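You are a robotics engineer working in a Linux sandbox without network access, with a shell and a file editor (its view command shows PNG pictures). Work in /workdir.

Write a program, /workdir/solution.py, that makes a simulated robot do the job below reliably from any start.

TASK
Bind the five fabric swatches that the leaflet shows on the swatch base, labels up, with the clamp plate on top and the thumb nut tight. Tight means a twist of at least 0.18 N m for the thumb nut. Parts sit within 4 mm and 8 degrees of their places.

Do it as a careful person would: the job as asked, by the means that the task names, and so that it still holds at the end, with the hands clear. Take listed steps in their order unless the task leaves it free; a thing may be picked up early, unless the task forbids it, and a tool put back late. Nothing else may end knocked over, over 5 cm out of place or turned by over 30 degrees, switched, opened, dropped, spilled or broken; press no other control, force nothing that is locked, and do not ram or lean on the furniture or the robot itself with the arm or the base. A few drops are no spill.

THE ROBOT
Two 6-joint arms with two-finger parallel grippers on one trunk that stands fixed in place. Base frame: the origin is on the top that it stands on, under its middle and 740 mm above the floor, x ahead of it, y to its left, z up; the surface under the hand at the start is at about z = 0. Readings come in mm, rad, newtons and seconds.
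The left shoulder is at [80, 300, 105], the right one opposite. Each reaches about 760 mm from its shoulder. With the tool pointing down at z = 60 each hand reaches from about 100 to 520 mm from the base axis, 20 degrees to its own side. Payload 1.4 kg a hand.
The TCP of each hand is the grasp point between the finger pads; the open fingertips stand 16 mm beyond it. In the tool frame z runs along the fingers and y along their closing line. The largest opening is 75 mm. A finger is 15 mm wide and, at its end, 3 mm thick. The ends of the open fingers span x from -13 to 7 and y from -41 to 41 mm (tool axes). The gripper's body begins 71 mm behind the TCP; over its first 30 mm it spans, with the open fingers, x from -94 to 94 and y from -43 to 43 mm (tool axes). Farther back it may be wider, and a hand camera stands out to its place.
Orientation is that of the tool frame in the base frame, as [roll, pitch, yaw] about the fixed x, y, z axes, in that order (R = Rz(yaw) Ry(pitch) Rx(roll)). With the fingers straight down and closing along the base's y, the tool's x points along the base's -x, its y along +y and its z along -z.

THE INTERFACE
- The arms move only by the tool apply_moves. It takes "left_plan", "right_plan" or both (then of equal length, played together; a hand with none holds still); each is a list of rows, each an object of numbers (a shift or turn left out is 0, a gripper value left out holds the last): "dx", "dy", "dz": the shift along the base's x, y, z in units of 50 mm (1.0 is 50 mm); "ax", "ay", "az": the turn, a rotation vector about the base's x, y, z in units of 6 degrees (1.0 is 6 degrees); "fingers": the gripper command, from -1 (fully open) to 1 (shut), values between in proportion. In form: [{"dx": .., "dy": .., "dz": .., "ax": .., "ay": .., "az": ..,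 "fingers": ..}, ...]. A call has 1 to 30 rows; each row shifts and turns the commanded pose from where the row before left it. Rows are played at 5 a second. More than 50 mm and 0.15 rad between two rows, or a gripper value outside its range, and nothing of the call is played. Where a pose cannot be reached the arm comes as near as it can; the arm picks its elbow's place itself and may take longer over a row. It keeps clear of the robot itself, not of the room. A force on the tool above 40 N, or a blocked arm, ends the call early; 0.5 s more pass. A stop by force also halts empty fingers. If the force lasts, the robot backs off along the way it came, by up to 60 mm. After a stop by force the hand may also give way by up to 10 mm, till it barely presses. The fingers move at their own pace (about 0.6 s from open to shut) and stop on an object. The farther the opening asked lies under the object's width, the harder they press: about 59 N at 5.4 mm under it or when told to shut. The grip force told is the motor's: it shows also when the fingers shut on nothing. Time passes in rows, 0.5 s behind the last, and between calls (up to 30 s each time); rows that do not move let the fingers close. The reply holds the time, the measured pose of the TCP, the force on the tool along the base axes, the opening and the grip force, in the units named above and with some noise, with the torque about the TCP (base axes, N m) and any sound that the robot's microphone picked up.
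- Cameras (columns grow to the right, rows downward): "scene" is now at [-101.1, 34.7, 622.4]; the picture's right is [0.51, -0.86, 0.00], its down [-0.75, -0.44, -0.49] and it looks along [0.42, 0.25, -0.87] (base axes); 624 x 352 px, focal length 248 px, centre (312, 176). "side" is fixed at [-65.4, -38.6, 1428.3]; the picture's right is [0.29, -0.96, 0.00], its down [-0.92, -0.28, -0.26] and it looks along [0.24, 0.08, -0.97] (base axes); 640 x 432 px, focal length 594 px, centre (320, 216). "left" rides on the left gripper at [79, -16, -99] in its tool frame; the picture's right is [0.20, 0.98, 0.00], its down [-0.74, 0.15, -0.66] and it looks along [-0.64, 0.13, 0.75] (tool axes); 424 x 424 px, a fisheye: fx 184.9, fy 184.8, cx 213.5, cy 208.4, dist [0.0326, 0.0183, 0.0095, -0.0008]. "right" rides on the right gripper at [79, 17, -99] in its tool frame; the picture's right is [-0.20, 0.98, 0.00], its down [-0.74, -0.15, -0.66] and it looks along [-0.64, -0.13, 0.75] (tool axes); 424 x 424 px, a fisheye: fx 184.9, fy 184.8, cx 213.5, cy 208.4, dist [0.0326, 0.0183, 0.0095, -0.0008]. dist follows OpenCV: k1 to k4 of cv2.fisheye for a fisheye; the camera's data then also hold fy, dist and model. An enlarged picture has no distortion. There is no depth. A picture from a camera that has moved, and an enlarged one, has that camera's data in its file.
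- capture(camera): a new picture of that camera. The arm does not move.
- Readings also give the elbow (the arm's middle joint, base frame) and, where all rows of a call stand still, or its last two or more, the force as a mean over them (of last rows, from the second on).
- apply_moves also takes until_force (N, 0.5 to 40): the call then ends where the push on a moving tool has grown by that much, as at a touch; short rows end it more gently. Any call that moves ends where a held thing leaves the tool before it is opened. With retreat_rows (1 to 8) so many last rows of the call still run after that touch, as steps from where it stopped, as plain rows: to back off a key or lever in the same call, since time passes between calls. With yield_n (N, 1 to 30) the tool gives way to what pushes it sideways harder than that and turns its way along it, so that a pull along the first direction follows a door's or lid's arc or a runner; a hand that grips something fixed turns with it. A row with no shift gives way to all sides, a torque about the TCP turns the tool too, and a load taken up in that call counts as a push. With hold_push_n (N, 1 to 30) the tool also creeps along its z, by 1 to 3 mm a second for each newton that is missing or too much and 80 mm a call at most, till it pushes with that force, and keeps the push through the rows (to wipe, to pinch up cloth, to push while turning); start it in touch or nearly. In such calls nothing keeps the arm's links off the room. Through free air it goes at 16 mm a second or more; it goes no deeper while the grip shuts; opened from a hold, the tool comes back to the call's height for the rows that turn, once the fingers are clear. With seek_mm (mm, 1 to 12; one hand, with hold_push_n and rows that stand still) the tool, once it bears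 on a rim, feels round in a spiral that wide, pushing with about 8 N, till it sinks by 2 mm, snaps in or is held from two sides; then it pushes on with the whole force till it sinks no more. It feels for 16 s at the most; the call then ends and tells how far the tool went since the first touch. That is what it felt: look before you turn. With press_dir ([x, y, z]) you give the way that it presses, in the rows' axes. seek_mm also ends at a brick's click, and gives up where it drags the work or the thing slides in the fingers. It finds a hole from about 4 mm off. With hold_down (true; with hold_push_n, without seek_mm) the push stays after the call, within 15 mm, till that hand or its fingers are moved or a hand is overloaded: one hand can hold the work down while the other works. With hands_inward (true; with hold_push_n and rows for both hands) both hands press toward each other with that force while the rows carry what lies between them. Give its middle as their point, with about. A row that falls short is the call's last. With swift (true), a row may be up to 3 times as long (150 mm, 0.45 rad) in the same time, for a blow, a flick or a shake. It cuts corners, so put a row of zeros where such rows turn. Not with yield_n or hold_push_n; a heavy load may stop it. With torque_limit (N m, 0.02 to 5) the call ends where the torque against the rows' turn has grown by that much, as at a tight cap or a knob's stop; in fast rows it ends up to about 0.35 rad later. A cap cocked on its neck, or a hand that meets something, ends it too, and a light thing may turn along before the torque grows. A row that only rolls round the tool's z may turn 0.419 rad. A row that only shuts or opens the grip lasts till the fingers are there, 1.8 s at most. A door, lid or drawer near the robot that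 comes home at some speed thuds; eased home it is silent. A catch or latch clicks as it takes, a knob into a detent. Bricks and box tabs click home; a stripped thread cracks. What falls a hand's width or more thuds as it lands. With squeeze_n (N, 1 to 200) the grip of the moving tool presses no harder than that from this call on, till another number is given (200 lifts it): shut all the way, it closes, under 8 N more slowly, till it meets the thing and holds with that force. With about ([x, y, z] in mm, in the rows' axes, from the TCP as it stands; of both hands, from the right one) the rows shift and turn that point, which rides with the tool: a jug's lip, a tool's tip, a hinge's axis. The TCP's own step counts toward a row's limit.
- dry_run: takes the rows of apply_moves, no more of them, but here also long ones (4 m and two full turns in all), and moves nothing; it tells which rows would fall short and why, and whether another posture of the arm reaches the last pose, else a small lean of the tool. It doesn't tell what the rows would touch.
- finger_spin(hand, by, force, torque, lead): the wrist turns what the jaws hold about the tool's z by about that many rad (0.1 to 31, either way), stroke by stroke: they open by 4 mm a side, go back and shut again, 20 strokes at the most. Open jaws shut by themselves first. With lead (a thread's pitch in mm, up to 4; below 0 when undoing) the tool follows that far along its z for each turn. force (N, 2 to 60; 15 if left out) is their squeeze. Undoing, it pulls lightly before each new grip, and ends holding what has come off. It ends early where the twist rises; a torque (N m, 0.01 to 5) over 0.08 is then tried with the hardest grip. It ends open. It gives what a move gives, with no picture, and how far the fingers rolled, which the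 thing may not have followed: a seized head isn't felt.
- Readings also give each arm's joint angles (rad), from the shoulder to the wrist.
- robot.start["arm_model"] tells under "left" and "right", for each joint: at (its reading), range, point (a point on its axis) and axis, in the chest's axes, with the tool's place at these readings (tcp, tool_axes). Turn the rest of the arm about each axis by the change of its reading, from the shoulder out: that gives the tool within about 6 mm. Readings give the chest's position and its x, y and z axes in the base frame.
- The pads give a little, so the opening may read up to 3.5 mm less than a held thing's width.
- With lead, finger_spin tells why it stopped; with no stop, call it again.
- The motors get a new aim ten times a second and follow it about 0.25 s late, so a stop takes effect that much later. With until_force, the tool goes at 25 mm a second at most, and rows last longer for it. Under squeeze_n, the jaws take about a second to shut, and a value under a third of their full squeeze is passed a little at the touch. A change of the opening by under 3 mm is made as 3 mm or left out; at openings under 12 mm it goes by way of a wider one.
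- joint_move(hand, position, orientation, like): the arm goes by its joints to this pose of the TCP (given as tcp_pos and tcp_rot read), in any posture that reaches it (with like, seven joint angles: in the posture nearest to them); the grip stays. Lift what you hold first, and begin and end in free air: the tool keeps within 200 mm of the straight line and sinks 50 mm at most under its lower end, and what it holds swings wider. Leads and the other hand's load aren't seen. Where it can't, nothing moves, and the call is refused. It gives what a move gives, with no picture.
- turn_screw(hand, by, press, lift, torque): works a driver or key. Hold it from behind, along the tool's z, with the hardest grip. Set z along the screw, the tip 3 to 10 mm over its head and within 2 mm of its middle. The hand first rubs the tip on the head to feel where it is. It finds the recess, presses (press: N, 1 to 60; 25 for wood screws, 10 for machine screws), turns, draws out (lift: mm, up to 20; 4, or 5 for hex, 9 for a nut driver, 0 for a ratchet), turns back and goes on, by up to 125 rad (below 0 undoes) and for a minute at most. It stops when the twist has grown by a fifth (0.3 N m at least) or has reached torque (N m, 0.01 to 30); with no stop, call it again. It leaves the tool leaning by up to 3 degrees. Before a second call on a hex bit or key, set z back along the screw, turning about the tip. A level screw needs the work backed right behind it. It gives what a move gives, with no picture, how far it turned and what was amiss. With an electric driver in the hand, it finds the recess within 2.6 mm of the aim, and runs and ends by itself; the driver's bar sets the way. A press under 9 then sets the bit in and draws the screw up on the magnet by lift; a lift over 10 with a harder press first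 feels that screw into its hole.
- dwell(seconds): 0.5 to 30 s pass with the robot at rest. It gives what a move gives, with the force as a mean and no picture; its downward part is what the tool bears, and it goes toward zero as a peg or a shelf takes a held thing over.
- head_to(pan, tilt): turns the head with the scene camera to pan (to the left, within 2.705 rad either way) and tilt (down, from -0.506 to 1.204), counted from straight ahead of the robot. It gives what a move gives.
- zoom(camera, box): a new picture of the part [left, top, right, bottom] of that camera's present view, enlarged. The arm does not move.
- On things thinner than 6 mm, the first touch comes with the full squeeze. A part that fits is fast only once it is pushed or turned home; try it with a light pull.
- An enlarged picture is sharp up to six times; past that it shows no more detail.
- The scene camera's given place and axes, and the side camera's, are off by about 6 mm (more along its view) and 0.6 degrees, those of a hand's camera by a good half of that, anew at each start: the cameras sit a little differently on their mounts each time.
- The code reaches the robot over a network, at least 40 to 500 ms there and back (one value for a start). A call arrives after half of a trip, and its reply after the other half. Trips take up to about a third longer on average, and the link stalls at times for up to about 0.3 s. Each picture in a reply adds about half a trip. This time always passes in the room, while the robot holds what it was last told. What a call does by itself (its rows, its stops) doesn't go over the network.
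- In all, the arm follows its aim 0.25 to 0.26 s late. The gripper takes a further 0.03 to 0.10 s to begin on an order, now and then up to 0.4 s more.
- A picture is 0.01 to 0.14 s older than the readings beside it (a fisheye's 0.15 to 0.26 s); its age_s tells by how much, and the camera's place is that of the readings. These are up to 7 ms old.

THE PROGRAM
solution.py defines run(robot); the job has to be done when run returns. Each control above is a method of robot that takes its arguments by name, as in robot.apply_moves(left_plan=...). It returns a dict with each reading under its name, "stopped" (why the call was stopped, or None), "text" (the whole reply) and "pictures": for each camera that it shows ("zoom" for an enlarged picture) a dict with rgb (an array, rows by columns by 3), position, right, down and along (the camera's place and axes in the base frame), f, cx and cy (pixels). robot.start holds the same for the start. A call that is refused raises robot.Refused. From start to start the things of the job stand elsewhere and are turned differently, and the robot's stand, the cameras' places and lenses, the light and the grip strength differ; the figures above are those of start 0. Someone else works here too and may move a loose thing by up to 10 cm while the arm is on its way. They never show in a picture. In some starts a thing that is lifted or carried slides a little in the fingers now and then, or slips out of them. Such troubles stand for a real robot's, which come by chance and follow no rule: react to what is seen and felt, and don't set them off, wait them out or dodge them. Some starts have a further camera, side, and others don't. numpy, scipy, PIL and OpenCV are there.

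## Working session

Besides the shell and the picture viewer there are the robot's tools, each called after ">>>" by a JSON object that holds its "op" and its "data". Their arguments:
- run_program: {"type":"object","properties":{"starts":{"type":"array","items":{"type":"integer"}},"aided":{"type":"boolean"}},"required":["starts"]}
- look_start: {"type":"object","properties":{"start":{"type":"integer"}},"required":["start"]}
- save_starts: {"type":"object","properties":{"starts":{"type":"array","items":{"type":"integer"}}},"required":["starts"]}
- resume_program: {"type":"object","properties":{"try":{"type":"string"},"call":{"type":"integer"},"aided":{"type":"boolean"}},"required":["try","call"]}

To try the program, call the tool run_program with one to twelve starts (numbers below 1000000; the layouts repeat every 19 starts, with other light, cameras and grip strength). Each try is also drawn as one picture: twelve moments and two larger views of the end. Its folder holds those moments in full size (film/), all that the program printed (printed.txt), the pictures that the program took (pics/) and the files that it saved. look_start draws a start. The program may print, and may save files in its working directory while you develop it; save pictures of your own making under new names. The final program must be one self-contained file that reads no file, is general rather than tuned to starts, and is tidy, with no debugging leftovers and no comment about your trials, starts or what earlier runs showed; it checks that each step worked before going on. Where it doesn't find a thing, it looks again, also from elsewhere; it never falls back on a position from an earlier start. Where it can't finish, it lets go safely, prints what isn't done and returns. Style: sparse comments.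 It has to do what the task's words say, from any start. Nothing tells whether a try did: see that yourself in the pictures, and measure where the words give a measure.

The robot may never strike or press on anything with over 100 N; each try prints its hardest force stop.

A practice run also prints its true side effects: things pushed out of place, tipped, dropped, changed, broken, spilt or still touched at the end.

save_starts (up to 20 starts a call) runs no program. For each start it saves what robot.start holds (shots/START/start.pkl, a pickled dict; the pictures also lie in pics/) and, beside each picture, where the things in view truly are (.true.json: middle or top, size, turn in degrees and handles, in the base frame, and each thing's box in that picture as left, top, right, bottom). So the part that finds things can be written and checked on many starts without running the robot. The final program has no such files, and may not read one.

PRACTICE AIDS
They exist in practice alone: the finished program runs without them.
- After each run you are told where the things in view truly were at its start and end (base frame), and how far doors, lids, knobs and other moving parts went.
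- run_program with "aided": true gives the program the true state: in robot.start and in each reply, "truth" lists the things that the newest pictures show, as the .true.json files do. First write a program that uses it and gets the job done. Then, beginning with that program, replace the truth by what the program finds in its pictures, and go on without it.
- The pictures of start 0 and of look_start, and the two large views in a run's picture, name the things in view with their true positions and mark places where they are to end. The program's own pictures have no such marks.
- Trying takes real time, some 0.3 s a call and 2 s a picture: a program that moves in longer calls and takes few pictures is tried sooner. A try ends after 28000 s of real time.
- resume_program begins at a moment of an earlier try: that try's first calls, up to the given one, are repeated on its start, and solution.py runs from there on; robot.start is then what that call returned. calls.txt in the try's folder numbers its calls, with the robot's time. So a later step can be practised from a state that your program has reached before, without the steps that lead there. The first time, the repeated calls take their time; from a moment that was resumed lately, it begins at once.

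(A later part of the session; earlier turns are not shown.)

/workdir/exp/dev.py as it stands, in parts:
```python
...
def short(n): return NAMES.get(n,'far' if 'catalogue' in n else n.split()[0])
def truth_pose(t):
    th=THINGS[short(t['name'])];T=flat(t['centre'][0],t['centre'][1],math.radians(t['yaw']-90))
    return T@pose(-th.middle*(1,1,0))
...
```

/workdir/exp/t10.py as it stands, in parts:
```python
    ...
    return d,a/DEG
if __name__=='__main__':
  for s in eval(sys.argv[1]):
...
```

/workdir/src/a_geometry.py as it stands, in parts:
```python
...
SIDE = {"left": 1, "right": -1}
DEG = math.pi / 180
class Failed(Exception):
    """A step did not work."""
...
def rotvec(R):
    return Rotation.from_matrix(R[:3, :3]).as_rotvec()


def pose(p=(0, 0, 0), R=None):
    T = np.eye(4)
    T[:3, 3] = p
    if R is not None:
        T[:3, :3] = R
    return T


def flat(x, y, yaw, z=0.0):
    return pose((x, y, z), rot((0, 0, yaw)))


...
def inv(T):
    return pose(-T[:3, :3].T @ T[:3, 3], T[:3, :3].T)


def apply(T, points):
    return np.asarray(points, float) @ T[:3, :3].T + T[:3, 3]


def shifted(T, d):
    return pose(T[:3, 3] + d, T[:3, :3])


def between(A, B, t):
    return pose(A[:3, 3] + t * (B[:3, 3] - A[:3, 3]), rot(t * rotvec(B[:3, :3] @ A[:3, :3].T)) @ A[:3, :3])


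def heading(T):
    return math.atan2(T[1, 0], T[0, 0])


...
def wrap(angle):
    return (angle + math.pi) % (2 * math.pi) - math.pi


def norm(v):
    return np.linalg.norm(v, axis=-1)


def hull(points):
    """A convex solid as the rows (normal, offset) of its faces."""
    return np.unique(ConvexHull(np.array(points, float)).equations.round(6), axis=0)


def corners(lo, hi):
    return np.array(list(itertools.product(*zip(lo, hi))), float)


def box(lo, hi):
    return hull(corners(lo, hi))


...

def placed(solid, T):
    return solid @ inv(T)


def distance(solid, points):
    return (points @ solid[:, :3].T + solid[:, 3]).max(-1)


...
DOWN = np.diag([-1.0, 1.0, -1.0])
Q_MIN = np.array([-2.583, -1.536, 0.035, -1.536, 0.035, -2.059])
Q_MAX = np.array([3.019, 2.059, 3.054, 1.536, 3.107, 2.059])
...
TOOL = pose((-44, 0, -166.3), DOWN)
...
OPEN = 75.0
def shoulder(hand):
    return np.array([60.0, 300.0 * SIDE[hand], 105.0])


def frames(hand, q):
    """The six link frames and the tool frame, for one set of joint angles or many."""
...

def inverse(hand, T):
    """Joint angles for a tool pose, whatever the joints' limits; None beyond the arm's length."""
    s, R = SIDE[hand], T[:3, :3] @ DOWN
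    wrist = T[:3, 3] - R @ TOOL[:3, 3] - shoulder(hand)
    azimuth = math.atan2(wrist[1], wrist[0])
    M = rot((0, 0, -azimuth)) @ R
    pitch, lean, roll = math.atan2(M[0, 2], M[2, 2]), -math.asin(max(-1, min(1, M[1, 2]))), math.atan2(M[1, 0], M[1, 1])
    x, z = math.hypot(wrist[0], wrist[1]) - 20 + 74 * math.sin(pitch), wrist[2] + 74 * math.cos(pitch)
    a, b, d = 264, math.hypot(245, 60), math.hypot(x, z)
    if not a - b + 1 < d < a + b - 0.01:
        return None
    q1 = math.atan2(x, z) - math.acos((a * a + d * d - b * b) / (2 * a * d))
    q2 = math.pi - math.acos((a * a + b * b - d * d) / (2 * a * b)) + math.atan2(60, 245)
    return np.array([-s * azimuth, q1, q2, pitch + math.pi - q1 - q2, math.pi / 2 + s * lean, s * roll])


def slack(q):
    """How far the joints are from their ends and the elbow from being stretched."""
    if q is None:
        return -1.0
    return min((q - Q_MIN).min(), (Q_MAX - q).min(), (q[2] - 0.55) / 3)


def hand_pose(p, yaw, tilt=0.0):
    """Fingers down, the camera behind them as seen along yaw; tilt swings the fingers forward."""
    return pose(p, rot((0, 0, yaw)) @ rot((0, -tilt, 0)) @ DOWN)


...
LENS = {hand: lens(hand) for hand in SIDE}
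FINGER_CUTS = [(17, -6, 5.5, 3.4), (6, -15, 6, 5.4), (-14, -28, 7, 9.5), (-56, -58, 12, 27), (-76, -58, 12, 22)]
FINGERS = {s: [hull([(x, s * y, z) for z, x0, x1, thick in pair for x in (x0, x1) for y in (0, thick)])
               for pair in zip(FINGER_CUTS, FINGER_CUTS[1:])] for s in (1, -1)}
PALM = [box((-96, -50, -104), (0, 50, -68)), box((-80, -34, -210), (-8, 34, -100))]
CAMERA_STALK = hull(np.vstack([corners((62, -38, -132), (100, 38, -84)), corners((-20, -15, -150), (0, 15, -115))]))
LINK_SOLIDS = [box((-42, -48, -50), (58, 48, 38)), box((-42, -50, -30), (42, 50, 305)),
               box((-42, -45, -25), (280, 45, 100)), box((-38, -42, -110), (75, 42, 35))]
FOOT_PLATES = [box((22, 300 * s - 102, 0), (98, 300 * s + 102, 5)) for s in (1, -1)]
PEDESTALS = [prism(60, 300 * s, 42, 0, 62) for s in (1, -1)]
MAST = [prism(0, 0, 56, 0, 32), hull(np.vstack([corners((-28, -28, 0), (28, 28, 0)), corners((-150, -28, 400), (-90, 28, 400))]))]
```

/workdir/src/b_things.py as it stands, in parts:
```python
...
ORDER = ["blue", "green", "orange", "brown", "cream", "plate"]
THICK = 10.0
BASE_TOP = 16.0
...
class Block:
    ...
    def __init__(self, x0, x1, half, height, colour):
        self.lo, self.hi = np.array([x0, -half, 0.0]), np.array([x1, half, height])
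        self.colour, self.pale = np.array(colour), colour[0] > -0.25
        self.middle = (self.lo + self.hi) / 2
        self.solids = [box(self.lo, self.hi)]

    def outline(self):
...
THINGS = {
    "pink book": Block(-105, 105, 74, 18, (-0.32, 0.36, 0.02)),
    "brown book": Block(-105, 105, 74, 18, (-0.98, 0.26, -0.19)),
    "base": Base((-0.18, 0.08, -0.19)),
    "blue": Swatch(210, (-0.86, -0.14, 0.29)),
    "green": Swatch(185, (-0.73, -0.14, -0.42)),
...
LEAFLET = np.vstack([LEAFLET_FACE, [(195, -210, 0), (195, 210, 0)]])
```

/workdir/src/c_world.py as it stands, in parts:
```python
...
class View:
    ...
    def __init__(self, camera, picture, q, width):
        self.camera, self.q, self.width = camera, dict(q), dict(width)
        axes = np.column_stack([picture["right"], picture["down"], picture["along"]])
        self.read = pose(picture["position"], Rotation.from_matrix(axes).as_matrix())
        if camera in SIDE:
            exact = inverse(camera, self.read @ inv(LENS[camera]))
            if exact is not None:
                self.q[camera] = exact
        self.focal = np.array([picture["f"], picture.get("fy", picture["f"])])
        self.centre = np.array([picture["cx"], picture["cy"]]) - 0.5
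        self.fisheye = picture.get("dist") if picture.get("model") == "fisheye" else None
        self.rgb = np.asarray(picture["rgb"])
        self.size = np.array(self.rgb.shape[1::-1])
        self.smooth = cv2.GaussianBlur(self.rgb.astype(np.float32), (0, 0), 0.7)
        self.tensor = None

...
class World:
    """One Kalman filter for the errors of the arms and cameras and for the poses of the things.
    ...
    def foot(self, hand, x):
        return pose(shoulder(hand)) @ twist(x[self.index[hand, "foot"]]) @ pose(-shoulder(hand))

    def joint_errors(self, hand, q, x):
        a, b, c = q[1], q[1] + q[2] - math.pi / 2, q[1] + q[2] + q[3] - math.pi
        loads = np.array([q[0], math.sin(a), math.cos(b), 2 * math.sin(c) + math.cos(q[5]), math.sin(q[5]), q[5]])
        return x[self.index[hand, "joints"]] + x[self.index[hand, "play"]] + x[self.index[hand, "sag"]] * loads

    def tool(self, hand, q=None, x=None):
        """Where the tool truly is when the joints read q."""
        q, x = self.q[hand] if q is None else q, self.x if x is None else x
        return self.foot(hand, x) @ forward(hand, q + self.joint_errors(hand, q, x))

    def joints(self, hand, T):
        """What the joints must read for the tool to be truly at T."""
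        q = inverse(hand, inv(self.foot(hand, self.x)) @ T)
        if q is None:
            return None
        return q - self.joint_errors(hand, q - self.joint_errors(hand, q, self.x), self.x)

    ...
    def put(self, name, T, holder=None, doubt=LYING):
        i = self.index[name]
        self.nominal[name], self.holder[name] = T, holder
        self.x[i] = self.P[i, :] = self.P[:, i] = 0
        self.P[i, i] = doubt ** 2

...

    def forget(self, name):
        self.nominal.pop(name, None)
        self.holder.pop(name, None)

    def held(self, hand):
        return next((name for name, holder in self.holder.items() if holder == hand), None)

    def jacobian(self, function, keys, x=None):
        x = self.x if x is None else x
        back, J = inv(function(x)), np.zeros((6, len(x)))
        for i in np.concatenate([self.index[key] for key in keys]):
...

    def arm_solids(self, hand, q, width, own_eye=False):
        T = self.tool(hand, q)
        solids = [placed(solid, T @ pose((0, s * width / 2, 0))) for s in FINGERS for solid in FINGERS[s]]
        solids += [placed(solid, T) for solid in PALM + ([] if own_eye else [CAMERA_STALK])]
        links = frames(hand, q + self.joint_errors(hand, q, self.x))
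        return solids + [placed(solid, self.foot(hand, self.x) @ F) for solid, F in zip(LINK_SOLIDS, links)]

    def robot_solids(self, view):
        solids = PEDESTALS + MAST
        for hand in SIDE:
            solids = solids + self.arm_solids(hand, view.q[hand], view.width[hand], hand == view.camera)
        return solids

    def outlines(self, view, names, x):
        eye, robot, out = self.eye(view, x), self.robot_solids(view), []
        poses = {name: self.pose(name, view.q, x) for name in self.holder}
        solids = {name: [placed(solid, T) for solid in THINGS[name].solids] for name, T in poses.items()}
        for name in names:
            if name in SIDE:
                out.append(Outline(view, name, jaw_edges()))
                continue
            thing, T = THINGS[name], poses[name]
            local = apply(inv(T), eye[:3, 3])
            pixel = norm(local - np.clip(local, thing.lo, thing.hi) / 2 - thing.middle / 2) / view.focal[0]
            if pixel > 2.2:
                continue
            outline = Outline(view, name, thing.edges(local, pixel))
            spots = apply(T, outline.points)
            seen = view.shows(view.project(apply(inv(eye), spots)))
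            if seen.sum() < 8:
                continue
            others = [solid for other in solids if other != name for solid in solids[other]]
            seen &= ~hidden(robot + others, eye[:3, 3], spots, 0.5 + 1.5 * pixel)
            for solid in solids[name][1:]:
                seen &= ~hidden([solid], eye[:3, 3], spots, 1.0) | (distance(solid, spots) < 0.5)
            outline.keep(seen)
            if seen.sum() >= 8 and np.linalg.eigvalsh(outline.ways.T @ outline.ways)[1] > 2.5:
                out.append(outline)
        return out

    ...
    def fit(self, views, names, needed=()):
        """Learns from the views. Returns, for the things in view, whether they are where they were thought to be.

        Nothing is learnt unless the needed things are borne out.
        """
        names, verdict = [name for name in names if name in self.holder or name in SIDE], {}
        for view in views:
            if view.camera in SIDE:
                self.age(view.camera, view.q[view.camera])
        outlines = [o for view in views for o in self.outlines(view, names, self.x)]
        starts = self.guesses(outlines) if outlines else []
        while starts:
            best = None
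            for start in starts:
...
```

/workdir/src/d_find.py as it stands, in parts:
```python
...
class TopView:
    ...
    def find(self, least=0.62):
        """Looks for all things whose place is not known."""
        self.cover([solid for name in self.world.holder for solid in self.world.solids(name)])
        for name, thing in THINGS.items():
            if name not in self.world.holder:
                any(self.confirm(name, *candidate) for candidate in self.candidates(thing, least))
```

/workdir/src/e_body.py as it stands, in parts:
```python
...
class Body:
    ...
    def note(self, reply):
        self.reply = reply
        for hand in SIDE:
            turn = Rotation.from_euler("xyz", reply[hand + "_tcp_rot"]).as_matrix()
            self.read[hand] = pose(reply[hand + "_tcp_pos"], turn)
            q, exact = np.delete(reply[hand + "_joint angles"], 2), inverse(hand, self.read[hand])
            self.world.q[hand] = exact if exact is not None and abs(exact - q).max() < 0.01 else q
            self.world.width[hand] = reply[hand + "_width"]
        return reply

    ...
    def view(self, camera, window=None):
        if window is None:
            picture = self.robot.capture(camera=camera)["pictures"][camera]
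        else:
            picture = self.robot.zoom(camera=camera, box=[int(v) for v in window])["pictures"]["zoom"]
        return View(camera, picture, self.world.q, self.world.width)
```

```bash
cd /workdir; python3 - <<'E'
p='src/a_geometry.py';s=open(p).read()
i=s.index('def inverse(');j=s.index('def hand_pose')
s=s[:i]+'''def inverse(hand, T):
    """Joint angles for one tool pose or many, whatever the joints' limits; nan beyond the arm's length."""
    s, R = SIDE[hand], T[..., :3, :3] @ DOWN
    wrist = T[..., :3, 3] - R @ TOOL[:3, 3] - shoulder(hand)
    azimuth = np.arctan2(wrist[..., 1], wrist[..., 0])
    cos, sin = np.cos(azimuth)[..., None], np.sin(azimuth)[..., None]
    ahead, across = cos * R[..., 0, :] + sin * R[..., 1, :], cos * R[..., 1, :] - sin * R[..., 0, :]
    pitch, roll = np.arctan2(ahead[..., 2], R[..., 2, 2]), np.arctan2(across[..., 0], across[..., 1])
    lean = -np.arcsin(np.clip(across[..., 2], -1, 1))
    x, z = norm(wrist[..., :2]) - 20 + 74 * np.sin(pitch), wrist[..., 2] + 74 * np.cos(pitch)
    a, b, d = 264, math.hypot(245, 60), np.hypot(x, z)
    d = np.where((a - b + 1 < d) & (d < a + b - 0.01), d, np.nan)
    q1 = np.arctan2(x, z) - np.arccos((a * a + d * d - b * b) / (2 * a * d))
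    q2 = math.pi - np.arccos((a * a + b * b - d * d) / (2 * a * b)) + math.atan2(60, 245)
    return np.stack([-s * azimuth, q1, q2, pitch + math.pi - q1 - q2, math.pi / 2 + s * lean, s * roll], -1)


def slack(q):
    """How far the joints are from their ends and the elbow from being stretched."""
    return np.nan_to_num(np.minimum(np.minimum(q - Q_MIN, Q_MAX - q).min(-1), (q[..., 2] - 0.55) / 3), nan=-1)


'''+s[j:]
i=s.index('FINGER_CUTS =');j=s.index('FOOT_PLATES =')
s=s[:i]+'''FINGER_CUTS = [(17, -6, 5.5, 3.4), (6, -15, 6, 5.4), (-14, -28, 7, 9.5), (-56, -58, 12, 27), (-76, -58, 12, 22)]
FINGERS = {s: [Shape([(x, s * y, z) for z, x0, x1, thick in pair for x in (x0, x1) for y in (0, thick)], step)
               for pair, step in zip(zip(FINGER_CUTS, FINGER_CUTS[1:]), (6, 12, 25, 25))] for s in (1, -1)}
PALM = [Shape(corners((-96, -50, -104), (0, 50, -68))), Shape(corners((-80, -34, -210), (-8, 34, -100)))]
CAMERA_STALK = Shape(np.vstack([corners((62, -38, -132), (100, 38, -84)), corners((-20, -15, -150), (0, 15, -115))]))
LINK_SHAPES = [Shape(corners(*ends), 45) for ends in (((-42, -48, -50), (58, 48, 38)), ((-42, -50, -30), (42, 50, 305)),
                                                      ((-42, -45, -25), (280, 45, 100)), ((-38, -42, -110), (75, 42, 35)))]
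'''+s[j:]
s=s.replace('''def placed(solid, T):''','''class Shape:
    """A convex part of the robot or of a thing, as a solid and as points spread over it."""

    def __init__(self, points, step=25):
        points = np.array(points, float)
        spots = np.vstack([np.linspace(a, b, int(norm(b - a) / step) + 2) for a, b in itertools.combinations(points, 2)])
        self.solid = hull(points)
        spots = np.vstack([points, spots[distance(self.solid, spots) > -1]])
        _, kept = np.unique((spots / step).round(), axis=0, return_index=True)
        self.skin = spots[np.union1d(kept, np.arange(len(points)))]


def placed(solid, T):''')
s=s.replace('''def apply(T, points):
    return np.asarray(points, float) @ T[:3, :3].T + T[:3, 3]
''','''def apply(T, points):
    """Moves points by one pose, or by each of many."""
    moved = np.asarray(points, float) @ np.swapaxes(T[..., :3, :3], -1, -2)
    return moved + (T[:3, 3] if T.ndim == 2 else T[..., None, :3, 3])
''')
s=s.replace('''def shifted(T, d):
    return pose(T[:3, 3] + d, T[:3, :3])
''','''def shifted(T, d):
    return pose(d) @ T
''')
open(p,'w').write(s)
p='src/c_world.py';s=open(p).read()
s=s.replace('''            if exact is not None:
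                self.q[camera] = exact''','''            if np.isfinite(exact).all():
                self.q[camera] = exact''')
i=s.index('    def joint_errors');j=s.index('    def tool(')
s=s[:i]+'''    def joint_errors(self, hand, q, x):
        a, b, c = np.moveaxis(np.cumsum(q[..., 1:4], -1) - (0, math.pi / 2, math.pi), -1, 0)
        roll = q[..., 5]
        loads = np.stack([q[..., 0], np.sin(a), np.cos(b), 2 * np.sin(c) + np.cos(roll), np.sin(roll), roll], -1)
        return x[self.index[hand, "joints"]] + x[self.index[hand, "play"]] + x[self.index[hand, "sag"]] * loads

'''+s[j:]
s=s.replace('''        if q is None:
            return None
        return q - self''','''        return q - self''')
i=s.index('    def arm_solids');j=s.index('    def robot_solids')
s=s[:i]+'''    def arm_shapes(self, hand, q, width):
        """The arm's shapes with their poses, from the shoulder to the fingers; the camera's stalk comes last."""
        links = [self.foot(hand, self.x) @ F for F in frames(hand, q + self.joint_errors(hand, q, self.x))]
        fingers = [(shape, links[-1] @ pose((0, s * width / 2, 0))) for s in FINGERS for shape in FINGERS[s]]
        return list(zip(LINK_SHAPES, links)) + fingers + [(shape, links[-1]) for shape in PALM + [CAMERA_STALK]]

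    def arm_solids(self, hand, q, width):
        return [placed(shape.solid, T) for shape, T in self.arm_shapes(hand, q, width)]

'''+s[j:]
s=s.replace("solids = solids + self.arm_solids(hand, view.q[hand], view.width[hand], hand == view.camera)","solids = solids + self.arm_solids(hand, view.q[hand], view.width[hand])[:-1 if hand == view.camera else None]")
s=s.replace('''    def forget(self, name):
        self.nominal.pop(name, None)
        self.holder.pop(name, None)
''','''    def forget(self, name):
        self.holder.pop(name, None)

    def known(self):
        """The things whose place is known."""
        return [name for name, holder in self.holder.items() if holder != "base" or "base" in self.holder]

    def stack(self):
        return [name for name in ORDER + ["nut"] if self.holder.get(name) == "base"]
''')
s=s.replace("poses = {name: self.pose(name, view.q, x) for name in self.holder}","poses = {name: self.pose(name, view.q, x) for name in self.known()}")
s=s.replace("if name in self.holder or name in SIDE], {}","if name in self.known() or name in SIDE], {}")
open(p,'w').write(s)
p='src/e_body.py';s=open(p).read()
s=s.replace("exact if exact is not None and abs(exact - q).max() < 0.01 else q","exact if abs(exact - q).max() < 0.01 else q")
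s=s.replace('''        if q is None:
            raise''','''        if not np.isfinite(q).all():
            raise''')
open(p,'w').write(s)
p='src/b_things.py';s=open(p).read()
s=s.replace('''        self.solids = [box(self.lo, self.hi)]
''','''        self.shape = Shape(corners(self.lo, self.hi), 12)
        self.solids = [self.shape.solid]
''')
open(p,'w').write(s)
p='src/d_find.py';s=open(p).read()
s=s.replace("for name in self.world.holder for solid","for name in self.world.known() for solid")
open(p,'w').write(s)
E
cat > src/f_plan.py <<'E'


# ---------------------------------------------------------------- planning

HOVER = 55.0
LEAST_SLACK = 0.05
PARK = np.array([-1.4, 0, 1.68, 1.46, 1.57, 0])


def grip(x, yaw, tilt, floor):
    """The tool's pose in a thing's frame, with the pads about at x and the fingertips just over that height."""
    T = hand_pose((0, 0, 0), yaw, tilt * DEG)
    lowest = apply(T, FINGERS[1][0].skin)[:, 2].min()
    pads = apply(T, (0, 0, 11.0))
    return shifted(T, (x - pads[0], -pads[1], floor - lowest))


def grips(name):
    """All ways to hold a part, what each costs, and which of them can set it on the posts."""
    if name == "nut":
        ways = [(0, yaw, tilt) for yaw in np.arange(0, 360, 20) * DEG for tilt in (0, 18, -18, 33, -33)]
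    else:
        end = THINGS[name].hi[0]
        places = [15] + ([-5, 35] if name == "plate" else [-5, *np.linspace(45, end - 20, int(end / 45))])
        ways = [(x, yaw, tilt) for x in places for yaw in (0, math.pi) for tilt in (0, 12, -12, 24, -24, 35, -35)]
    x, _, tilt = np.array(ways).T
    binding = tilt == 0 if name == "nut" else (x == 15) & (abs(tilt) < 30)
    return np.array([grip(*way, 1.0 if name == "nut" else 0.0) for way in ways]), 0.004 * abs(tilt), binding


def handles(count):
    """Ways to hold the base with that many parts on it: by both posts, or by the parts."""
    if count < 2:
        return [grip(15, s * math.pi / 2, tilt, BASE_TOP + 16) for tilt in (0, 12, -12, 24, -24, 35, -35, 45) for s in (1, -1)]
    floor = BASE_TOP + max(2, THICK * (count - 2.5))
    return [grip(15, yaw, tilt, floor) for tilt in (0, 12, -12, 24, -24, 35, -35, 45) for yaw in (0, math.pi)]


def seats(name):
    """The turns that leave a part as it is."""
    if name == "nut":
        return [flat(0, 0, yaw) for yaw in np.arange(0, 360, 20) * DEG]
    return [np.eye(4)] + [flat(30, 0, math.pi)] * (name == "plate")


def level(name):
    """The height of a part's underside in the finished stack."""
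    return BASE_TOP + THICK * (ORDER + ["nut"]).index(name)


def aside(name, hand, G):
    """Where a part is held, in the base's frame, for the camera to see its holes and the posts together."""
    eye = (G @ LENS[hand])[:3, 3]
    if name == "nut":
        return (G[:3, :3] @ (0, 24 * SIDE[hand], 0)) * (1, 1, 0) + (0, 0, 97)
    return np.array([-10, -48 * np.sign(eye[1]), 97])


class Planner:
    """Finds grips, places and routes that the arms reach without touching anything else."""

    def __init__(self, world):
        self.world, self.random = world, np.random.default_rng(1)
        self.barred = []

    def obstacles(self, ignore=()):
        world = self.world
        solids = FOOT_PLATES + PEDESTALS + MAST + [hull(apply(world.leaflet, LEAFLET)) - (0, 0, 0, 12)]
        return solids + [solid for name in world.known() if name not in ignore and world.holder[name] not in SIDE
                         for solid in world.solids(name)]

    def clearance(self, hand, q, width, solids, load=None):
        """For each set of joint angles, how far the arm and its load stay from the solids, and how high over the table."""
        shapes = self.world.arm_shapes(hand, q, width)
        if load is not None:
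            shapes.append((THINGS[load[0]].shape, shapes[-1][1] @ load[1]))
        points = np.concatenate([apply(T, shape.skin) for shape, T in shapes[2:]], -2)
        gap = np.full(len(q), 50.0)
        for solid in solids:
            near = distance(solid, points[:, ::12]).min(-1) < 130
            if near.any():
                gap[near] = np.minimum(gap[near], distance(solid, points[near]).min(-1))
        outer = np.concatenate([apply(T, shape.skin) for shape, T in shapes[4:]], -2)
        for shape, T in shapes[:2]:
            local = apply(np.linalg.inv(T), outer)
            gap = np.minimum(gap, distance(shape.solid, local).min(-1) + 12)
        return gap, points[..., 2].min(-1)

    def quality(self, hand, poses):
        """How easily the arm takes all the poses along the first axis; below zero where it does not."""
        return np.minimum(slack(self.world.joints(hand, np.asarray(poses))).min(0), 0.3) - LEAST_SLACK

    def free(self, hand, T, ignore=(), width=OPEN):
        """Whether the open hand can come down to T."""
        if any(hand == other and norm(T[:3, 3] - B[:3, 3]) < 12 and norm(rotvec(T @ inv(B))) < 0.15 for other, B in self.barred):
            return False
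        q = self.world.joints(hand, np.array([shifted(T, (0, 0, z)) for z in (0, 10, 25, HOVER)]))
        return slack(q).min() > 0 and self.clearance(hand, q, width, self.obstacles(ignore))[0].min() > 2.5

    def route(self, hand, goal):
        """Joint angles to pass on the way to the goal."""
        world, start = self.world, self.world.q[hand]
        name, other = world.held(hand), next(h for h in SIDE if h != hand)
        load = (name, world.own(name)) if name else None
        solids = self.obstacles() + world.arm_solids(other, world.q[other], world.width[other])

        def room(q):
            gap, height = self.clearance(hand, q, world.width[hand], solids, load)
            return np.minimum(gap, height - 12)

        def length(a, b):
            return norm((a - b) * (330, 300, 250, 150, 150, 70))

        ends = room(np.array([start, goal]))

        def clear(a, b):
            q = np.linspace(a, b, int(length(a, b) / 16) + 2)
            wanted = np.minimum(ends[0] - 3 + length(q, start) / 6, ends[1] - 3 + length(q, goal) / 6)
            return (room(q) >= np.minimum(wanted, 16)).all()

        if clear(start, goal):
            return [start, goal]
        vias = start + self.random.uniform(-0.15, 1.15, (1500, 1)) * (goal - start)
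        vias += self.random.normal(size=vias.shape) * self.random.uniform(0, 0.7, (1500, 1)) * (0.7, 0.6, 0.5, 0, 0, 1.2)
        vias[:, 3] = np.mean([q[1:4].sum() for q in (start, goal)]) - vias[:, 1] - vias[:, 2]
        vias[:, 3] = np.minimum(vias[:, 3], Q_MAX[3] - 0.06)
        vias = vias[(slack(vias) > 0.04) & (world.tool(hand, vias)[:, 2, 3] > 55)]
        vias = vias[np.argsort(length(vias, start) + length(vias, goal))][:400]
        heads, tails = [], []
        for via in vias[room(vias) > 16][:120]:
            ahead, behind = clear(start, via), clear(via, goal)
            if ahead and behind:
                return [start, via, goal]
            pairs = [(via, tail) for tail in tails] if ahead else [(head, via) for head in heads] if behind else []
            for a, b in sorted(pairs, key=lambda pair: length(*pair))[:2]:
                if clear(a, b):
                    return [start, a, b, goal]
            heads += [via] * ahead
            tails += [via] * behind
        raise Failed("there is no free way for the arm")

    def binding_quality(self, name, hand, G):
        """How easily a part held by the grip G is set on the posts, and how it is best turned for that."""
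        base, best = self.world.pose("base"), (-1, None)
        for seat in seats(name):
            stops = [aside(name, hand, seat @ G), (0, 0, 104), (0, 0, level(name))]
            poses = [base @ shifted(seat @ G, stop) for stop in stops]
            best = max(best, (self.quality(hand, poses), seat, poses), key=lambda entry: entry[0])
        if best[0] > 0:
            q, solids = self.world.joints(hand, np.array(best[2])), self.obstacles(["base"] + self.world.stack())
            if self.clearance(hand, q, OPEN, solids, (name, inv(G)))[0].min() < 3:
                return -1, None
        return best[:2]

    def spots(self, name, shunned):
        """Poses on open table at which a part may be put down."""
        thing = THINGS[name]
        middles = self.random.uniform((130, -390, -math.pi), (470, 390, math.pi), (2500, 3))
        poses = np.array([flat(*middle) for middle in middles]) @ pose(-thing.middle * (1, 1, 0))
        points = apply(poses, thing.shape.skin[thing.shape.skin[:, 2] < 1])
        gap = np.min([distance(solid, points).min(-1) for solid in self.obstacles([name]) + list(shunned)], 0)
        return poses[(gap > 26) & (abs(points[..., 1]).max(-1) < 440)][:700]

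    def move(self, name, shunned=(), held=None):
        """The next carry on a part's way to the posts, as hand, grip, and the spot to put it down (None for the posts).

        With shunned solids it only gets out of those. With a hand that holds it, it is put down as it is held.
        """
        world = self.world
        G, cost, binding = grips(name)
        ways = [(hand, k) for hand in SIDE for k in range(len(G))]
        costs = np.tile(cost, 2)

        def table(poses):
            T = poses @ G[:, None]
            return np.vstack([self.quality(hand, [T, shifted(T, (0, 0, HOVER))]) for hand in SIDE])

        def merit(quality):
            return np.where(quality > 0, (quality.T - costs).T + 0.2, -1)

        final = merit(np.array([self.binding_quality(name, hand, G[k])[0] if binding[k] else -1 for hand, k in ways]))
        now = world.pose(name)
        first = merit(table(now[None])[:, 0])
        for i, (hand, k) in enumerate(ways):
            if first[i] > 0 and (held or not self.free(hand, now @ G[k], [name])):
                first[i] = -1
        both = np.minimum(first, final)
        if both.max() > 0.14 and not shunned:
            return ways[both.argmax()][0], G[ways[both.argmax()][1]], None
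        spots = self.spots(name, shunned)
        between_ = merit(table(spots))
        onward, worth = final, np.zeros(len(spots))
        for carries in range(3):
            value = np.minimum(between_, onward[:, None]).max(0, initial=-1)
            worth = np.maximum(worth, (value > 0) * (value + 0.6 - 0.25 * carries))
            onward = np.minimum(between_, value).max(1, initial=-1)
        worth = worth - 0.0002 * norm(spots[:, :3, 3] - now[:3, 3])
        if held:
            own = inv(world.own(name))
            quality = self.quality(held, [spots @ own, shifted(spots @ own, (0, 0, HOVER))])
            options = [(held, own, spots[j]) for j in np.argsort(-worth - quality) if quality[j] > 0]
        else:
            carry = np.minimum(first[:, None], between_)
            scores = np.where(carry > 0, worth + 0.5 * carry, -1)
            order = np.dstack(np.unravel_index(np.argsort(-scores, None)[:300], scores.shape))[0]
            options = [(ways[i][0], G[ways[i][1]], spots[j]) for i, j in order if scores[i, j] > -1]
        for hand, way, spot in options:
            if self.free(hand, spot @ way, [name]):
                return hand, way, spot
        if both.max() > 0 and not shunned:
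            return ways[both.argmax()][0], G[ways[both.argmax()][1]], None
        raise Failed(f"no hand can take the {name} part or find room for it")

    def workable(self, T, reach):
        """Whether a hand has room to turn the nut with the base at T."""
        post = apply(T, (0, 0, 100))
        near = any(230 < norm((post - shoulder(hand))[:2]) < reach for hand in SIDE)
        return near and distance(hull(apply(self.world.leaflet, LEAFLET)), post) > 100

    def shift(self):
        """The least shift of the base that makes it workable: hand, grip, goal, the parts in the way, the swept solid."""
        world, thing = self.world, THINGS["base"]
        now, stack = world.pose("base"), world.stack()
        loose = [name for name in ORDER + ["nut"] if name in world.known() and name not in stack]
        steps = itertools.product(np.arange(-240, 241, 12), np.arange(-240, 241, 12), np.arange(-36, 37, 9) * DEG)
        goals = [(math.hypot(x, y) + 130 * abs(turn), flat(now[0, 3] + x, now[1, 3] + y, heading(now) + turn)) for x, y, turn in steps]
        goals = sorted((goal for goal in goals if any(
            240 < norm(goal[1][:2, 3] - shoulder(hand)[:2]) < 376 for hand in SIDE)), key=lambda goal: goal[0])[:2500]
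        rim, options = thing.shape.skin[thing.shape.skin[:, 2] < 1] + (0, 0, 4), []
        rim = rim[distance(thing.shape.solid, rim) > -1]
        fixed = self.obstacles(["base"] + stack + loose)
        for cost, goal in goals:
            if options and cost > min(option[0] for option in options) + 40:
                break
            path = apply(np.array([between(now, goal, t) for t in np.linspace(0, 1, 9)]), rim)

            def gaps(solids):
                return np.min([distance(solid, path).min(-1) for solid in solids], 0)

            gap = gaps(fixed)
            if gap.min() < min(14, gap[0] - 1) or gap[-1] < 14 or abs(path[..., 1]).max() > max(450, abs(path[0, :, 1]).max()):
                continue
            blockers = []
            for name in loose:
                gap = gaps(world.solids(name))
                if gap.min() < min(8, gap[0] - 1) or gap[-1] < min(24, gap[0] - 2):
                    blockers.append(name)
            if self.workable(goal, 380):
                options.append((cost + 90 * len(blockers), goal, blockers, path))
        for _, goal, blockers, path in sorted(options, key=lambda option: option[0]):
            for G, hand in itertools.product(handles(len(stack)), SIDE):
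                ends = [T @ G for T in (now, goal)]
                if self.quality(hand, ends + [shifted(T, (0, 0, 62)) for T in ends]) > 0 and all(
                        self.free(hand, T, ["base"] + stack) for T in ends):
                    swept = path.reshape(-1, 3)
                    return hand, G, goal, blockers, hull(np.vstack([swept - (0, 0, 10), swept + (0, 0, 20)]))
        raise Failed("the base cannot be brought within reach")
E
cat > exp/p1.py <<'E'
from dev import *
def layout(i):
    T=pickle.load(open(f'/workdir/tmp/layout{i}.pkl','rb'));T=list(T.values()) if isinstance(T,dict) else T
    W=World();W.q={h:PARK.copy() for h in SIDE};W.width={h:75 for h in SIDE}
    for t in T:
        n=short(t['name'])
        if n in THINGS: W.put(n,truth_pose(t))
        if n=='leaflet': W.leaflet=flat(*t['centre'][:2],math.radians(t['yaw']+90))@pose((-96,0,0))
    return W
def gs(G): return 'x%d y%d t%d'%(G[0,3],(heading(G@pose(R=DOWN))/DEG),round(math.asin(G[2,0])/DEG))
def sim(W,verbose=False):
    P=Planner(W);out=[];carries=0
    def travel(h,T):
        o=[x for x in SIDE if x!=h][0]
        if abs(W.q[o]-PARK).max()>.1: P.route(o,PARK);W.q[o]=PARK.copy()
        q=W.joints(h,T);r=P.route(h,q);W.q[h]=q
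        if len(r)>2: out.append('~'*(len(r)-2))
    def carry(name,h,G,spot):
        travel(h,shifted(W.pose(name)@G,(0,0,HOVER)));W.put(name,inv(G),h);W.width[h]=56
        out.append('%s:%s(%s)'%(name[:2],h[0],gs(G)))
        if spot is None:
            _,seat=P.binding_quality(name,h,G);travel(h,W.pose('base')@shifted(seat@G,aside(name,h,seat@G)+(0,0,7)));W.put(name,pose((0,0,level(name))),'base');W.q[h]=W.joints(h,W.pose('base')@shifted(seat@G,(0,0,100)))
        else:
            travel(h,shifted(spot@G,(0,0,HOVER)));W.put(name,spot);out.append('>(%d,%d,%d)'%(*spot[:2,3],heading(spot)/DEG))
        W.width[h]=75
    try:
      for it in range(30):
        todo=[n for n in ORDER+['nut'] if n not in W.stack()]
        if not todo: break
        if not P.workable(W.pose('base'),395):
            h,G,goal,bl,sw=P.shift()
            if bl: carry(bl[0],*P.move(bl[0],[sw]));carries+=1;continue
            travel(h,shifted(W.pose('base')@G,(0,0,62)));d=goal[:2,3]-W.pose('base')[:2,3];out.append('BASE:%s(%s) %d %d %d'%(h[0],gs(G),*d,wrap(heading(goal)-heading(W.pose('base')))/DEG));W.put('base',goal);W.q[h]=W.joints(h,shifted(goal@G,(0,0,62)));continue
        carry(todo[0],*P.move(todo[0]));carries+=1
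    except Failed as e: out.append('FAILED %s'%e)
    return carries,out
if __name__=='__main__':
  for i in eval(sys.argv[1]):
    t=time.time();c,out=sim(layout(i));print(i,c,'%.0fs'%(time.time()-t),' '.join(out),flush=True)
E
cd exp; OMP_NUM_THREADS=1 python3 p1.py 'range(0,19,2)' > /tmp/k0 2>&1 & OMP_NUM_THREADS=1 python3 p1.py 'range(1,19,2)' >/tmp/k1 2>&1; wait; cat /tmp/k0 /tmp/k1
```

```text
Traceback (most recent call last):
  File "/workdir/exp/p1.py", line 39, in <module>
    t=time.time();c,out=sim(layout(i));print(i,c,'%.0fs'%(time.time()-t),' '.join(out),flush=True)
                        ~~~^^^^^^^^^^^
  File "/workdir/exp/p1.py", line 34, in sim
    carry(todo[0],*P.move(todo[0]));carries+=1
    ~~~~~^^^^^^^^^^^^^^^^^^^^^^^^^^
  File "/workdir/exp/p1.py", line 22, in carry
    _,seat=P.binding_quality(name,h,G);travel(h,W.pose('base')@shifted(seat@G,aside(name,h,seat@G)+(0,0,7)));W.put(name,pose((0,0,level(name))),'base');W.q[h]=W.joints(h,W.pose('base')@shifted(seat@G,(0,0,100)))
                                       ~~~~~~^^^^^^^^^^^^^^^^^^^^^^^^^^^^^^^^^^^^^^^^^^^^^^^^^^^^^^^^^^^^^^^
  File "/workdir/exp/p1.py", line 16, in travel
    q=W.joints(h,T);r=P.route(h,q);W.q[h]=q
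                      ~~~~~~~^^^^^
  File "/workdir/tmp/built.py", line 1080, in route
    heads += [via] * ahead
             ~~~~~~^~~~~~~
TypeError: can't multiply sequence by non-int of type 'numpy.bool'
Traceback (most recent call last):
  File "/workdir/exp/p1.py", line 39, in <module>
    t=time.time();c,out=sim(layout(i));print(i,c,'%.0fs'%(time.time()-t),' '.join(out),flush=True)
                        ~~~^^^^^^^^^^^
  File "/workdir/exp/p1.py", line 34, in sim
    carry(todo[0],*P.move(todo[0]));carries+=1
    ~~~~~^^^^^^^^^^^^^^^^^^^^^^^^^^
  File "/workdir/exp/p1.py", line 19, in carry
    travel(h,shifted(W.pose(name)@G,(0,0,HOVER)));W.put(name,inv(G),h);W.width[h]=56
    ~~~~~~^^^^^^^^^^^^^^^^^^^^^^^^^^^^^^^^^^^^^^^
  File "/workdir/exp/p1.py", line 16, in travel
    q=W.joints(h,T);r=P.route(h,q);W.q[h]=q
                      ~~~~~~~^^^^^
  File "/workdir/tmp/built.py", line 1080, in route
    heads += [via] * ahead
             ~~~~~~^~~~~~~
TypeError: can't multiply sequence by non-int of type 'numpy.bool'
```

```bash
cd /workdir; sed -i 's/return (room(q) >= np.minimum(wanted, 16)).all()/return bool((room(q) >= np.minimum(wanted, 16)).all())/' src/f_plan.py; cd exp; OMP_NUM_THREADS=1 python3 p1.py 'range(0,19,2)' > /tmp/k0 2>&1 & OMP_NUM_THREADS=1 python3 p1.py 'range(1,19,2)' >/tmp/k1 2>&1; wait; cat /tmp/k0 /tmp/k1
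```

```text
0 2 6s BASE:l(x15 y-90 t0) -72 0 0 bl:r(x170 y180 t0) >(209,-48,-158) bl:l(x17 y180 t-12) ~ ~ gr:l(x45 y0 t0) FAILED there is no free way for the arm
2 6 10s BASE:l(x15 y90 t-24) -120 12 0 bl:r(x19 y180 t-24) gr:l(x17 y180 t-12) ~~ or:l(x17 y180 t-12) br:r(x19 y180 t-24) cr:l(x17 y180 t-12) ~ pl:l(x19 y180 t-24) ~ ~ nu:r(x-3 y180 t18) FAILED there is no free way for the arm
4 5 10s bl:r(x86 y180 t0) >(209,-48,-158) ~~ bl:l(x17 y180 t-12) ~ ~ gr:l(x17 y180 t-12) ~ or:l(x17 y180 t-12) br:l(x17 y180 t-12) ~~ FAILED there is no free way for the arm
6 7 7s bl:r(x170 y180 t0) >(252,-176,157) bl:l(x19 y180 t-24) ~~ gr:l(x17 y180 t-12) ~ or:l(x17 y180 t-12) ~ br:l(x15 y180 t0) ~~ ~ cr:l(x17 y180 t-12) pl:r(x39 y180 t-24) >(360,38,-175) FAILED there is no free way for the arm
8 9 8s BASE:l(x15 y90 t0) -48 0 0 bl:r(x170 y180 t0) >(451,-104,-108) bl:r(x170 y180 t0) >(500,-207,164) bl:r(x170 y180 t0) >(504,-199,169) bl:r(x170 y180 t0) >(454,-112,-93) bl:r(x170 y180 t0) >(447,-88,-101) bl:r(x170 y180 t0) >(451,-112,-90) bl:r(x128 y0 t0) >(447,-95,-95) bl:r(x128 y0 t0) >(163,-35,110) bl:l(x17 y180 t-12) ~ ~ gr:l(x88 y0 t-35) FAILED there is no free way for the arm
10 1 3s BASE:l(x15 y90 t0) -48 0 0 bl:r(x170 y180 t0) >(291,-23,-179) FAILED there is no free way for the arm
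12 29 9s BASE:l(x15 y90 t0) -48 0 0 bl:r(x15 y0 t0) >(337,-155,-13) bl:r(x-5 y0 t0) >(339,-180,2) bl:r(x-5 y0 t0) >(347,-168,-20) bl:r(x-5 y0 t0) >(369,-158,-22) bl:r(x-5 y0 t0) >(374,-156,1) bl:r(x-5 y0 t0) >(360,-160,0) bl:r(x15 y0 t0) >(341,-203,-10) bl:r(x15 y0 t0) >(336,-194,11) bl:r(x15 y0 t0) >(365,-188,-24) bl:r(x-5 y0 t0) >(372,-200,-24) bl:r(x-5 y0 t0) >(374,-188,0) bl:r(x15 y0 t0) >(373,-199,15) bl:r(x-5 y0 t0) >(369,-211,-21) bl:r(x-5 y0 t0) >(377,-220,2) bl:r(x-5 y0 t0) >(380,-211,6) bl:r(x-5 y0 t0) >(376,-199,-17) bl:r(x15 y0 t0) >(360,-218,-5) bl:r(x-5 y0 t0) >(342,-244,23) bl:r(x-5 y0 t0) >(327,-220,25) bl:r(x15 y0 t0) >(320,-209,23) bl:r(x15 y0 t0) >(330,-195,-21) bl:r(x-5 y0 t0) >(332,-200,-10) bl:r(x15 y0 t0) >(327,-190,8) bl:r(x15 y0 t0) >(330,-184,8) bl:r(x-5 y0 t0) >(325,-179,8) bl:r(x-5 y0 t0) >(331,-186,9) bl:r(x-5 y0 t0) >(330,-179,7) bl:r(x-5 y0 t0) >(338,-169,-23) bl:r(x45 y0 t0) >(335,-170,-23)
14 1 3s BASE:l(x15 y90 t-12) -60 24 0 bl:r(x130 y0 t12) >(291,-23,-179) FAILED there is no free way for the arm
16 10 13s BASE:r(x15 y-90 t-12) -60 -36 -9 bl:r(x17 y180 t-12) gr:l(x-5 y0 t0) >(263,39,-144) ~~ gr:r(x17 y180 t-12) ~ or:l(x120 y180 t0) >(295,9,171) ~ or:r(x17 y180 t-12) ~ br:r(x17 y180 t-12) cr:l(x45 y180 t0) >(282,43,-152) ~ cr:r(x17 y180 t-12) ~ pl:r(x-11 y0 t-35) ~ >(209,-254,59) ~ pl:r(x12 y0 t-12) FAILED there is no free way for the arm
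18 0 2s bl:r(x-5 y0 t0) FAILED there is no free way for the arm
1 1 4s BASE:l(x15 y-90 t0) -84 0 0 bl:r(x45 y180 t0) >(209,-48,-158) FAILED there is no free way for the arm
3 1 4s BASE:l(x15 y90 t-24) -120 0 0 bl:r(x45 y180 t0) >(209,-48,-158) FAILED there is no free way for the arm
5 7 11s bl:r(x170 y180 t0) >(209,-48,-158) ~ bl:l(x17 y180 t-12) ~ ~~ gr:l(x95 y0 t0) >(271,304,137) ~ gr:l(x17 y180 t-12) ~ or:l(x19 y180 t-24) br:l(x95 y180 t0) >(132,-12,70) br:l(x17 y180 t-12) ~ FAILED there is no free way for the arm
7 6 7s BASE:l(x15 y90 t-24) -132 36 18 bl:r(x17 y180 t-12) ~ gr:l(x19 y180 t-24) ~ or:l(x19 y180 t-24) br:r(x19 y180 t-24) cr:l(x19 y180 t-24) ~ pl:r(x10 y0 t-24) FAILED there is no free way for the arm
9 3 6s BASE:r(x15 y90 t0) -48 0 0 bl:r(x17 y180 t-12) ~ gr:r(x17 y180 t-12) ~ or:l(x45 y180 t0) >(252,18,-165) FAILED there is no free way for the arm
11 0 3s BASE:l(x15 y90 t-12) -84 -12 0 bl:r(x172 y180 t-12) FAILED there is no free way for the arm
13 3 4s BASE:l(x15 y90 t-12) -60 0 0 bl:r(x128 y180 t0) >(213,-192,143) bl:l(x19 y180 t-24) ~ gr:l(x95 y0 t0) >(196,228,87) FAILED there is no free way for the arm
15 8 8s BASE:l(x15 y90 t0) -24 0 0 bl:r(x128 y180 t0) >(213,-192,143) bl:l(x19 y180 t-24) ~~ gr:l(x17 y180 t-12) ~ or:l(x-7 y0 t-12) ~ >(322,295,100) or:l(x17 y180 t-12) ~~ br:l(x17 y180 t-12) ~ ~ cr:l(x17 y180 t-12) pl:r(x8 y0 t-35) ~ >(348,42,102) FAILED there is no free way for the arm
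17 7 4s bl:r(x12 y0 t-12) ~~ gr:r(x12 y0 t-12) ~~ or:l(x12 y180 t12) ~ br:r(x12 y0 t-12) cr:l(x10 y0 t-24) pl:r(x12 y0 t-12) nu:r(x0 y59 t0)
```

```bash
cd /workdir/exp; cat > p2.py <<'E'
from p1 import *
orig=Planner.route
def route(self,hand,goal):
    try: return orig(self,hand,goal)
    except Failed:
        W=self.world;start=W.q[hand];name=W.held(hand);load=(name,W.own(name)) if name else None
        q=np.linspace(start,goal,9);print(hand,name,start,goal,W.tool(hand,start)[:3,3],W.tool(hand,goal)[:3,3]);print(self.clearance(hand,q,W.width[hand],self.obstacles(),load));print(self.clearance(hand,q,W.width[hand],[],load)[0]);raise
Planner.route=route
for i in eval(sys.argv[1]): print(sim(layout(i)))
E
OMP_NUM_THREADS=1 python3 p2.py '(1,11,18,0)'
```

```text
left None [-1.4   0.    1.68  1.46  1.57  0.  ] [1.19 0.42 1.49 1.22 1.78 1.57] [ 98.62 523.14 161.57] [193.91 -55.1   72.77]
(array([50.  , 50.  , 50.  , 50.  , 50.  , 25.11, 32.37, 50.  , 45.  ]), array([144.53, 135.54, 125.48, 114.6 , 103.1 ,  91.19,  79.08,  66.96,  55.  ]))
[50. 50. 50. 50. 50. 50. 50. 50. 50.]
(1, ['BASE:l(x15 y-90 t0) -84 0 0', 'bl:r(x45 y180 t0)', '>(209,-48,-158)', 'FAILED there is no free way for the arm'])
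right blue [ 0.03  0.37  1.57  1.01  1.48 -0.44] [ 1.58 -0.33  2.28  1.11  1.77  1.2 ] [ 432.23 -293.63   72.77] [  49.91 -112.47   72.77]
(array([ 45.  , -15.54,   1.66,  48.58,  48.99,  42.61,  43.76,  37.03,  33.67]), array([55.  , 56.77, 57.88, 58.58, 58.99, 58.61, 57.91, 56.78, 55.  ]))
[50. 50. 50. 50. 50. 50. 50. 50. 50.]
(0, ['BASE:l(x15 y90 t-12) -84 -12 0', 'bl:r(x172 y180 t-12)', 'FAILED there is no free way for the arm'])
right blue [0.28 0.41 1.54 1.19 1.57 0.22] [ 1.14 -0.17  2.19  1.12  1.57 -0.41] [ 376.12 -200.71   72.  ] [ 150.87 -142.51   72.  ]
(array([42.15, 15.68, -6.18, 20.3 , 50.  , 50.  , 47.2 , 43.78, 28.12]), array([55.  , 59.7 , 63.1 , 65.17, 65.89, 65.23, 63.2 , 59.78, 55.  ]))
[50.   50.   50.   50.   50.   50.   50.   46.16 28.12]
(0, ['bl:r(x-5 y0 t0)', 'FAILED there is no free way for the arm'])
left green [-0.1   0.22  1.79  1.13  1.57 -0.07] [ 1.38  0.47  1.46  1.22  1.57 -1.12] [338.52 332.04  72.  ] [168.84 -56.22  72.  ]
(array([39.  ,  6.32, -0.09, 18.94, 30.89, 40.77, 46.41, 45.82, 45.  ]), array([55.  , 55.84, 56.43, 56.78, 56.89, 56.77, 56.41, 55.82, 55.  ]))
[50. 50. 50. 50. 50. 50. 50. 50. 50.]
(2, ['BASE:l(x15 y-90 t0) -72 0 0', 'bl:r(x170 y180 t0)', '>(209,-48,-158)', 'bl:l(x17 y180 t-12)', '~', '~', 'gr:l(x45 y0 t0)', 'FAILED there is no free way for the arm'])
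```

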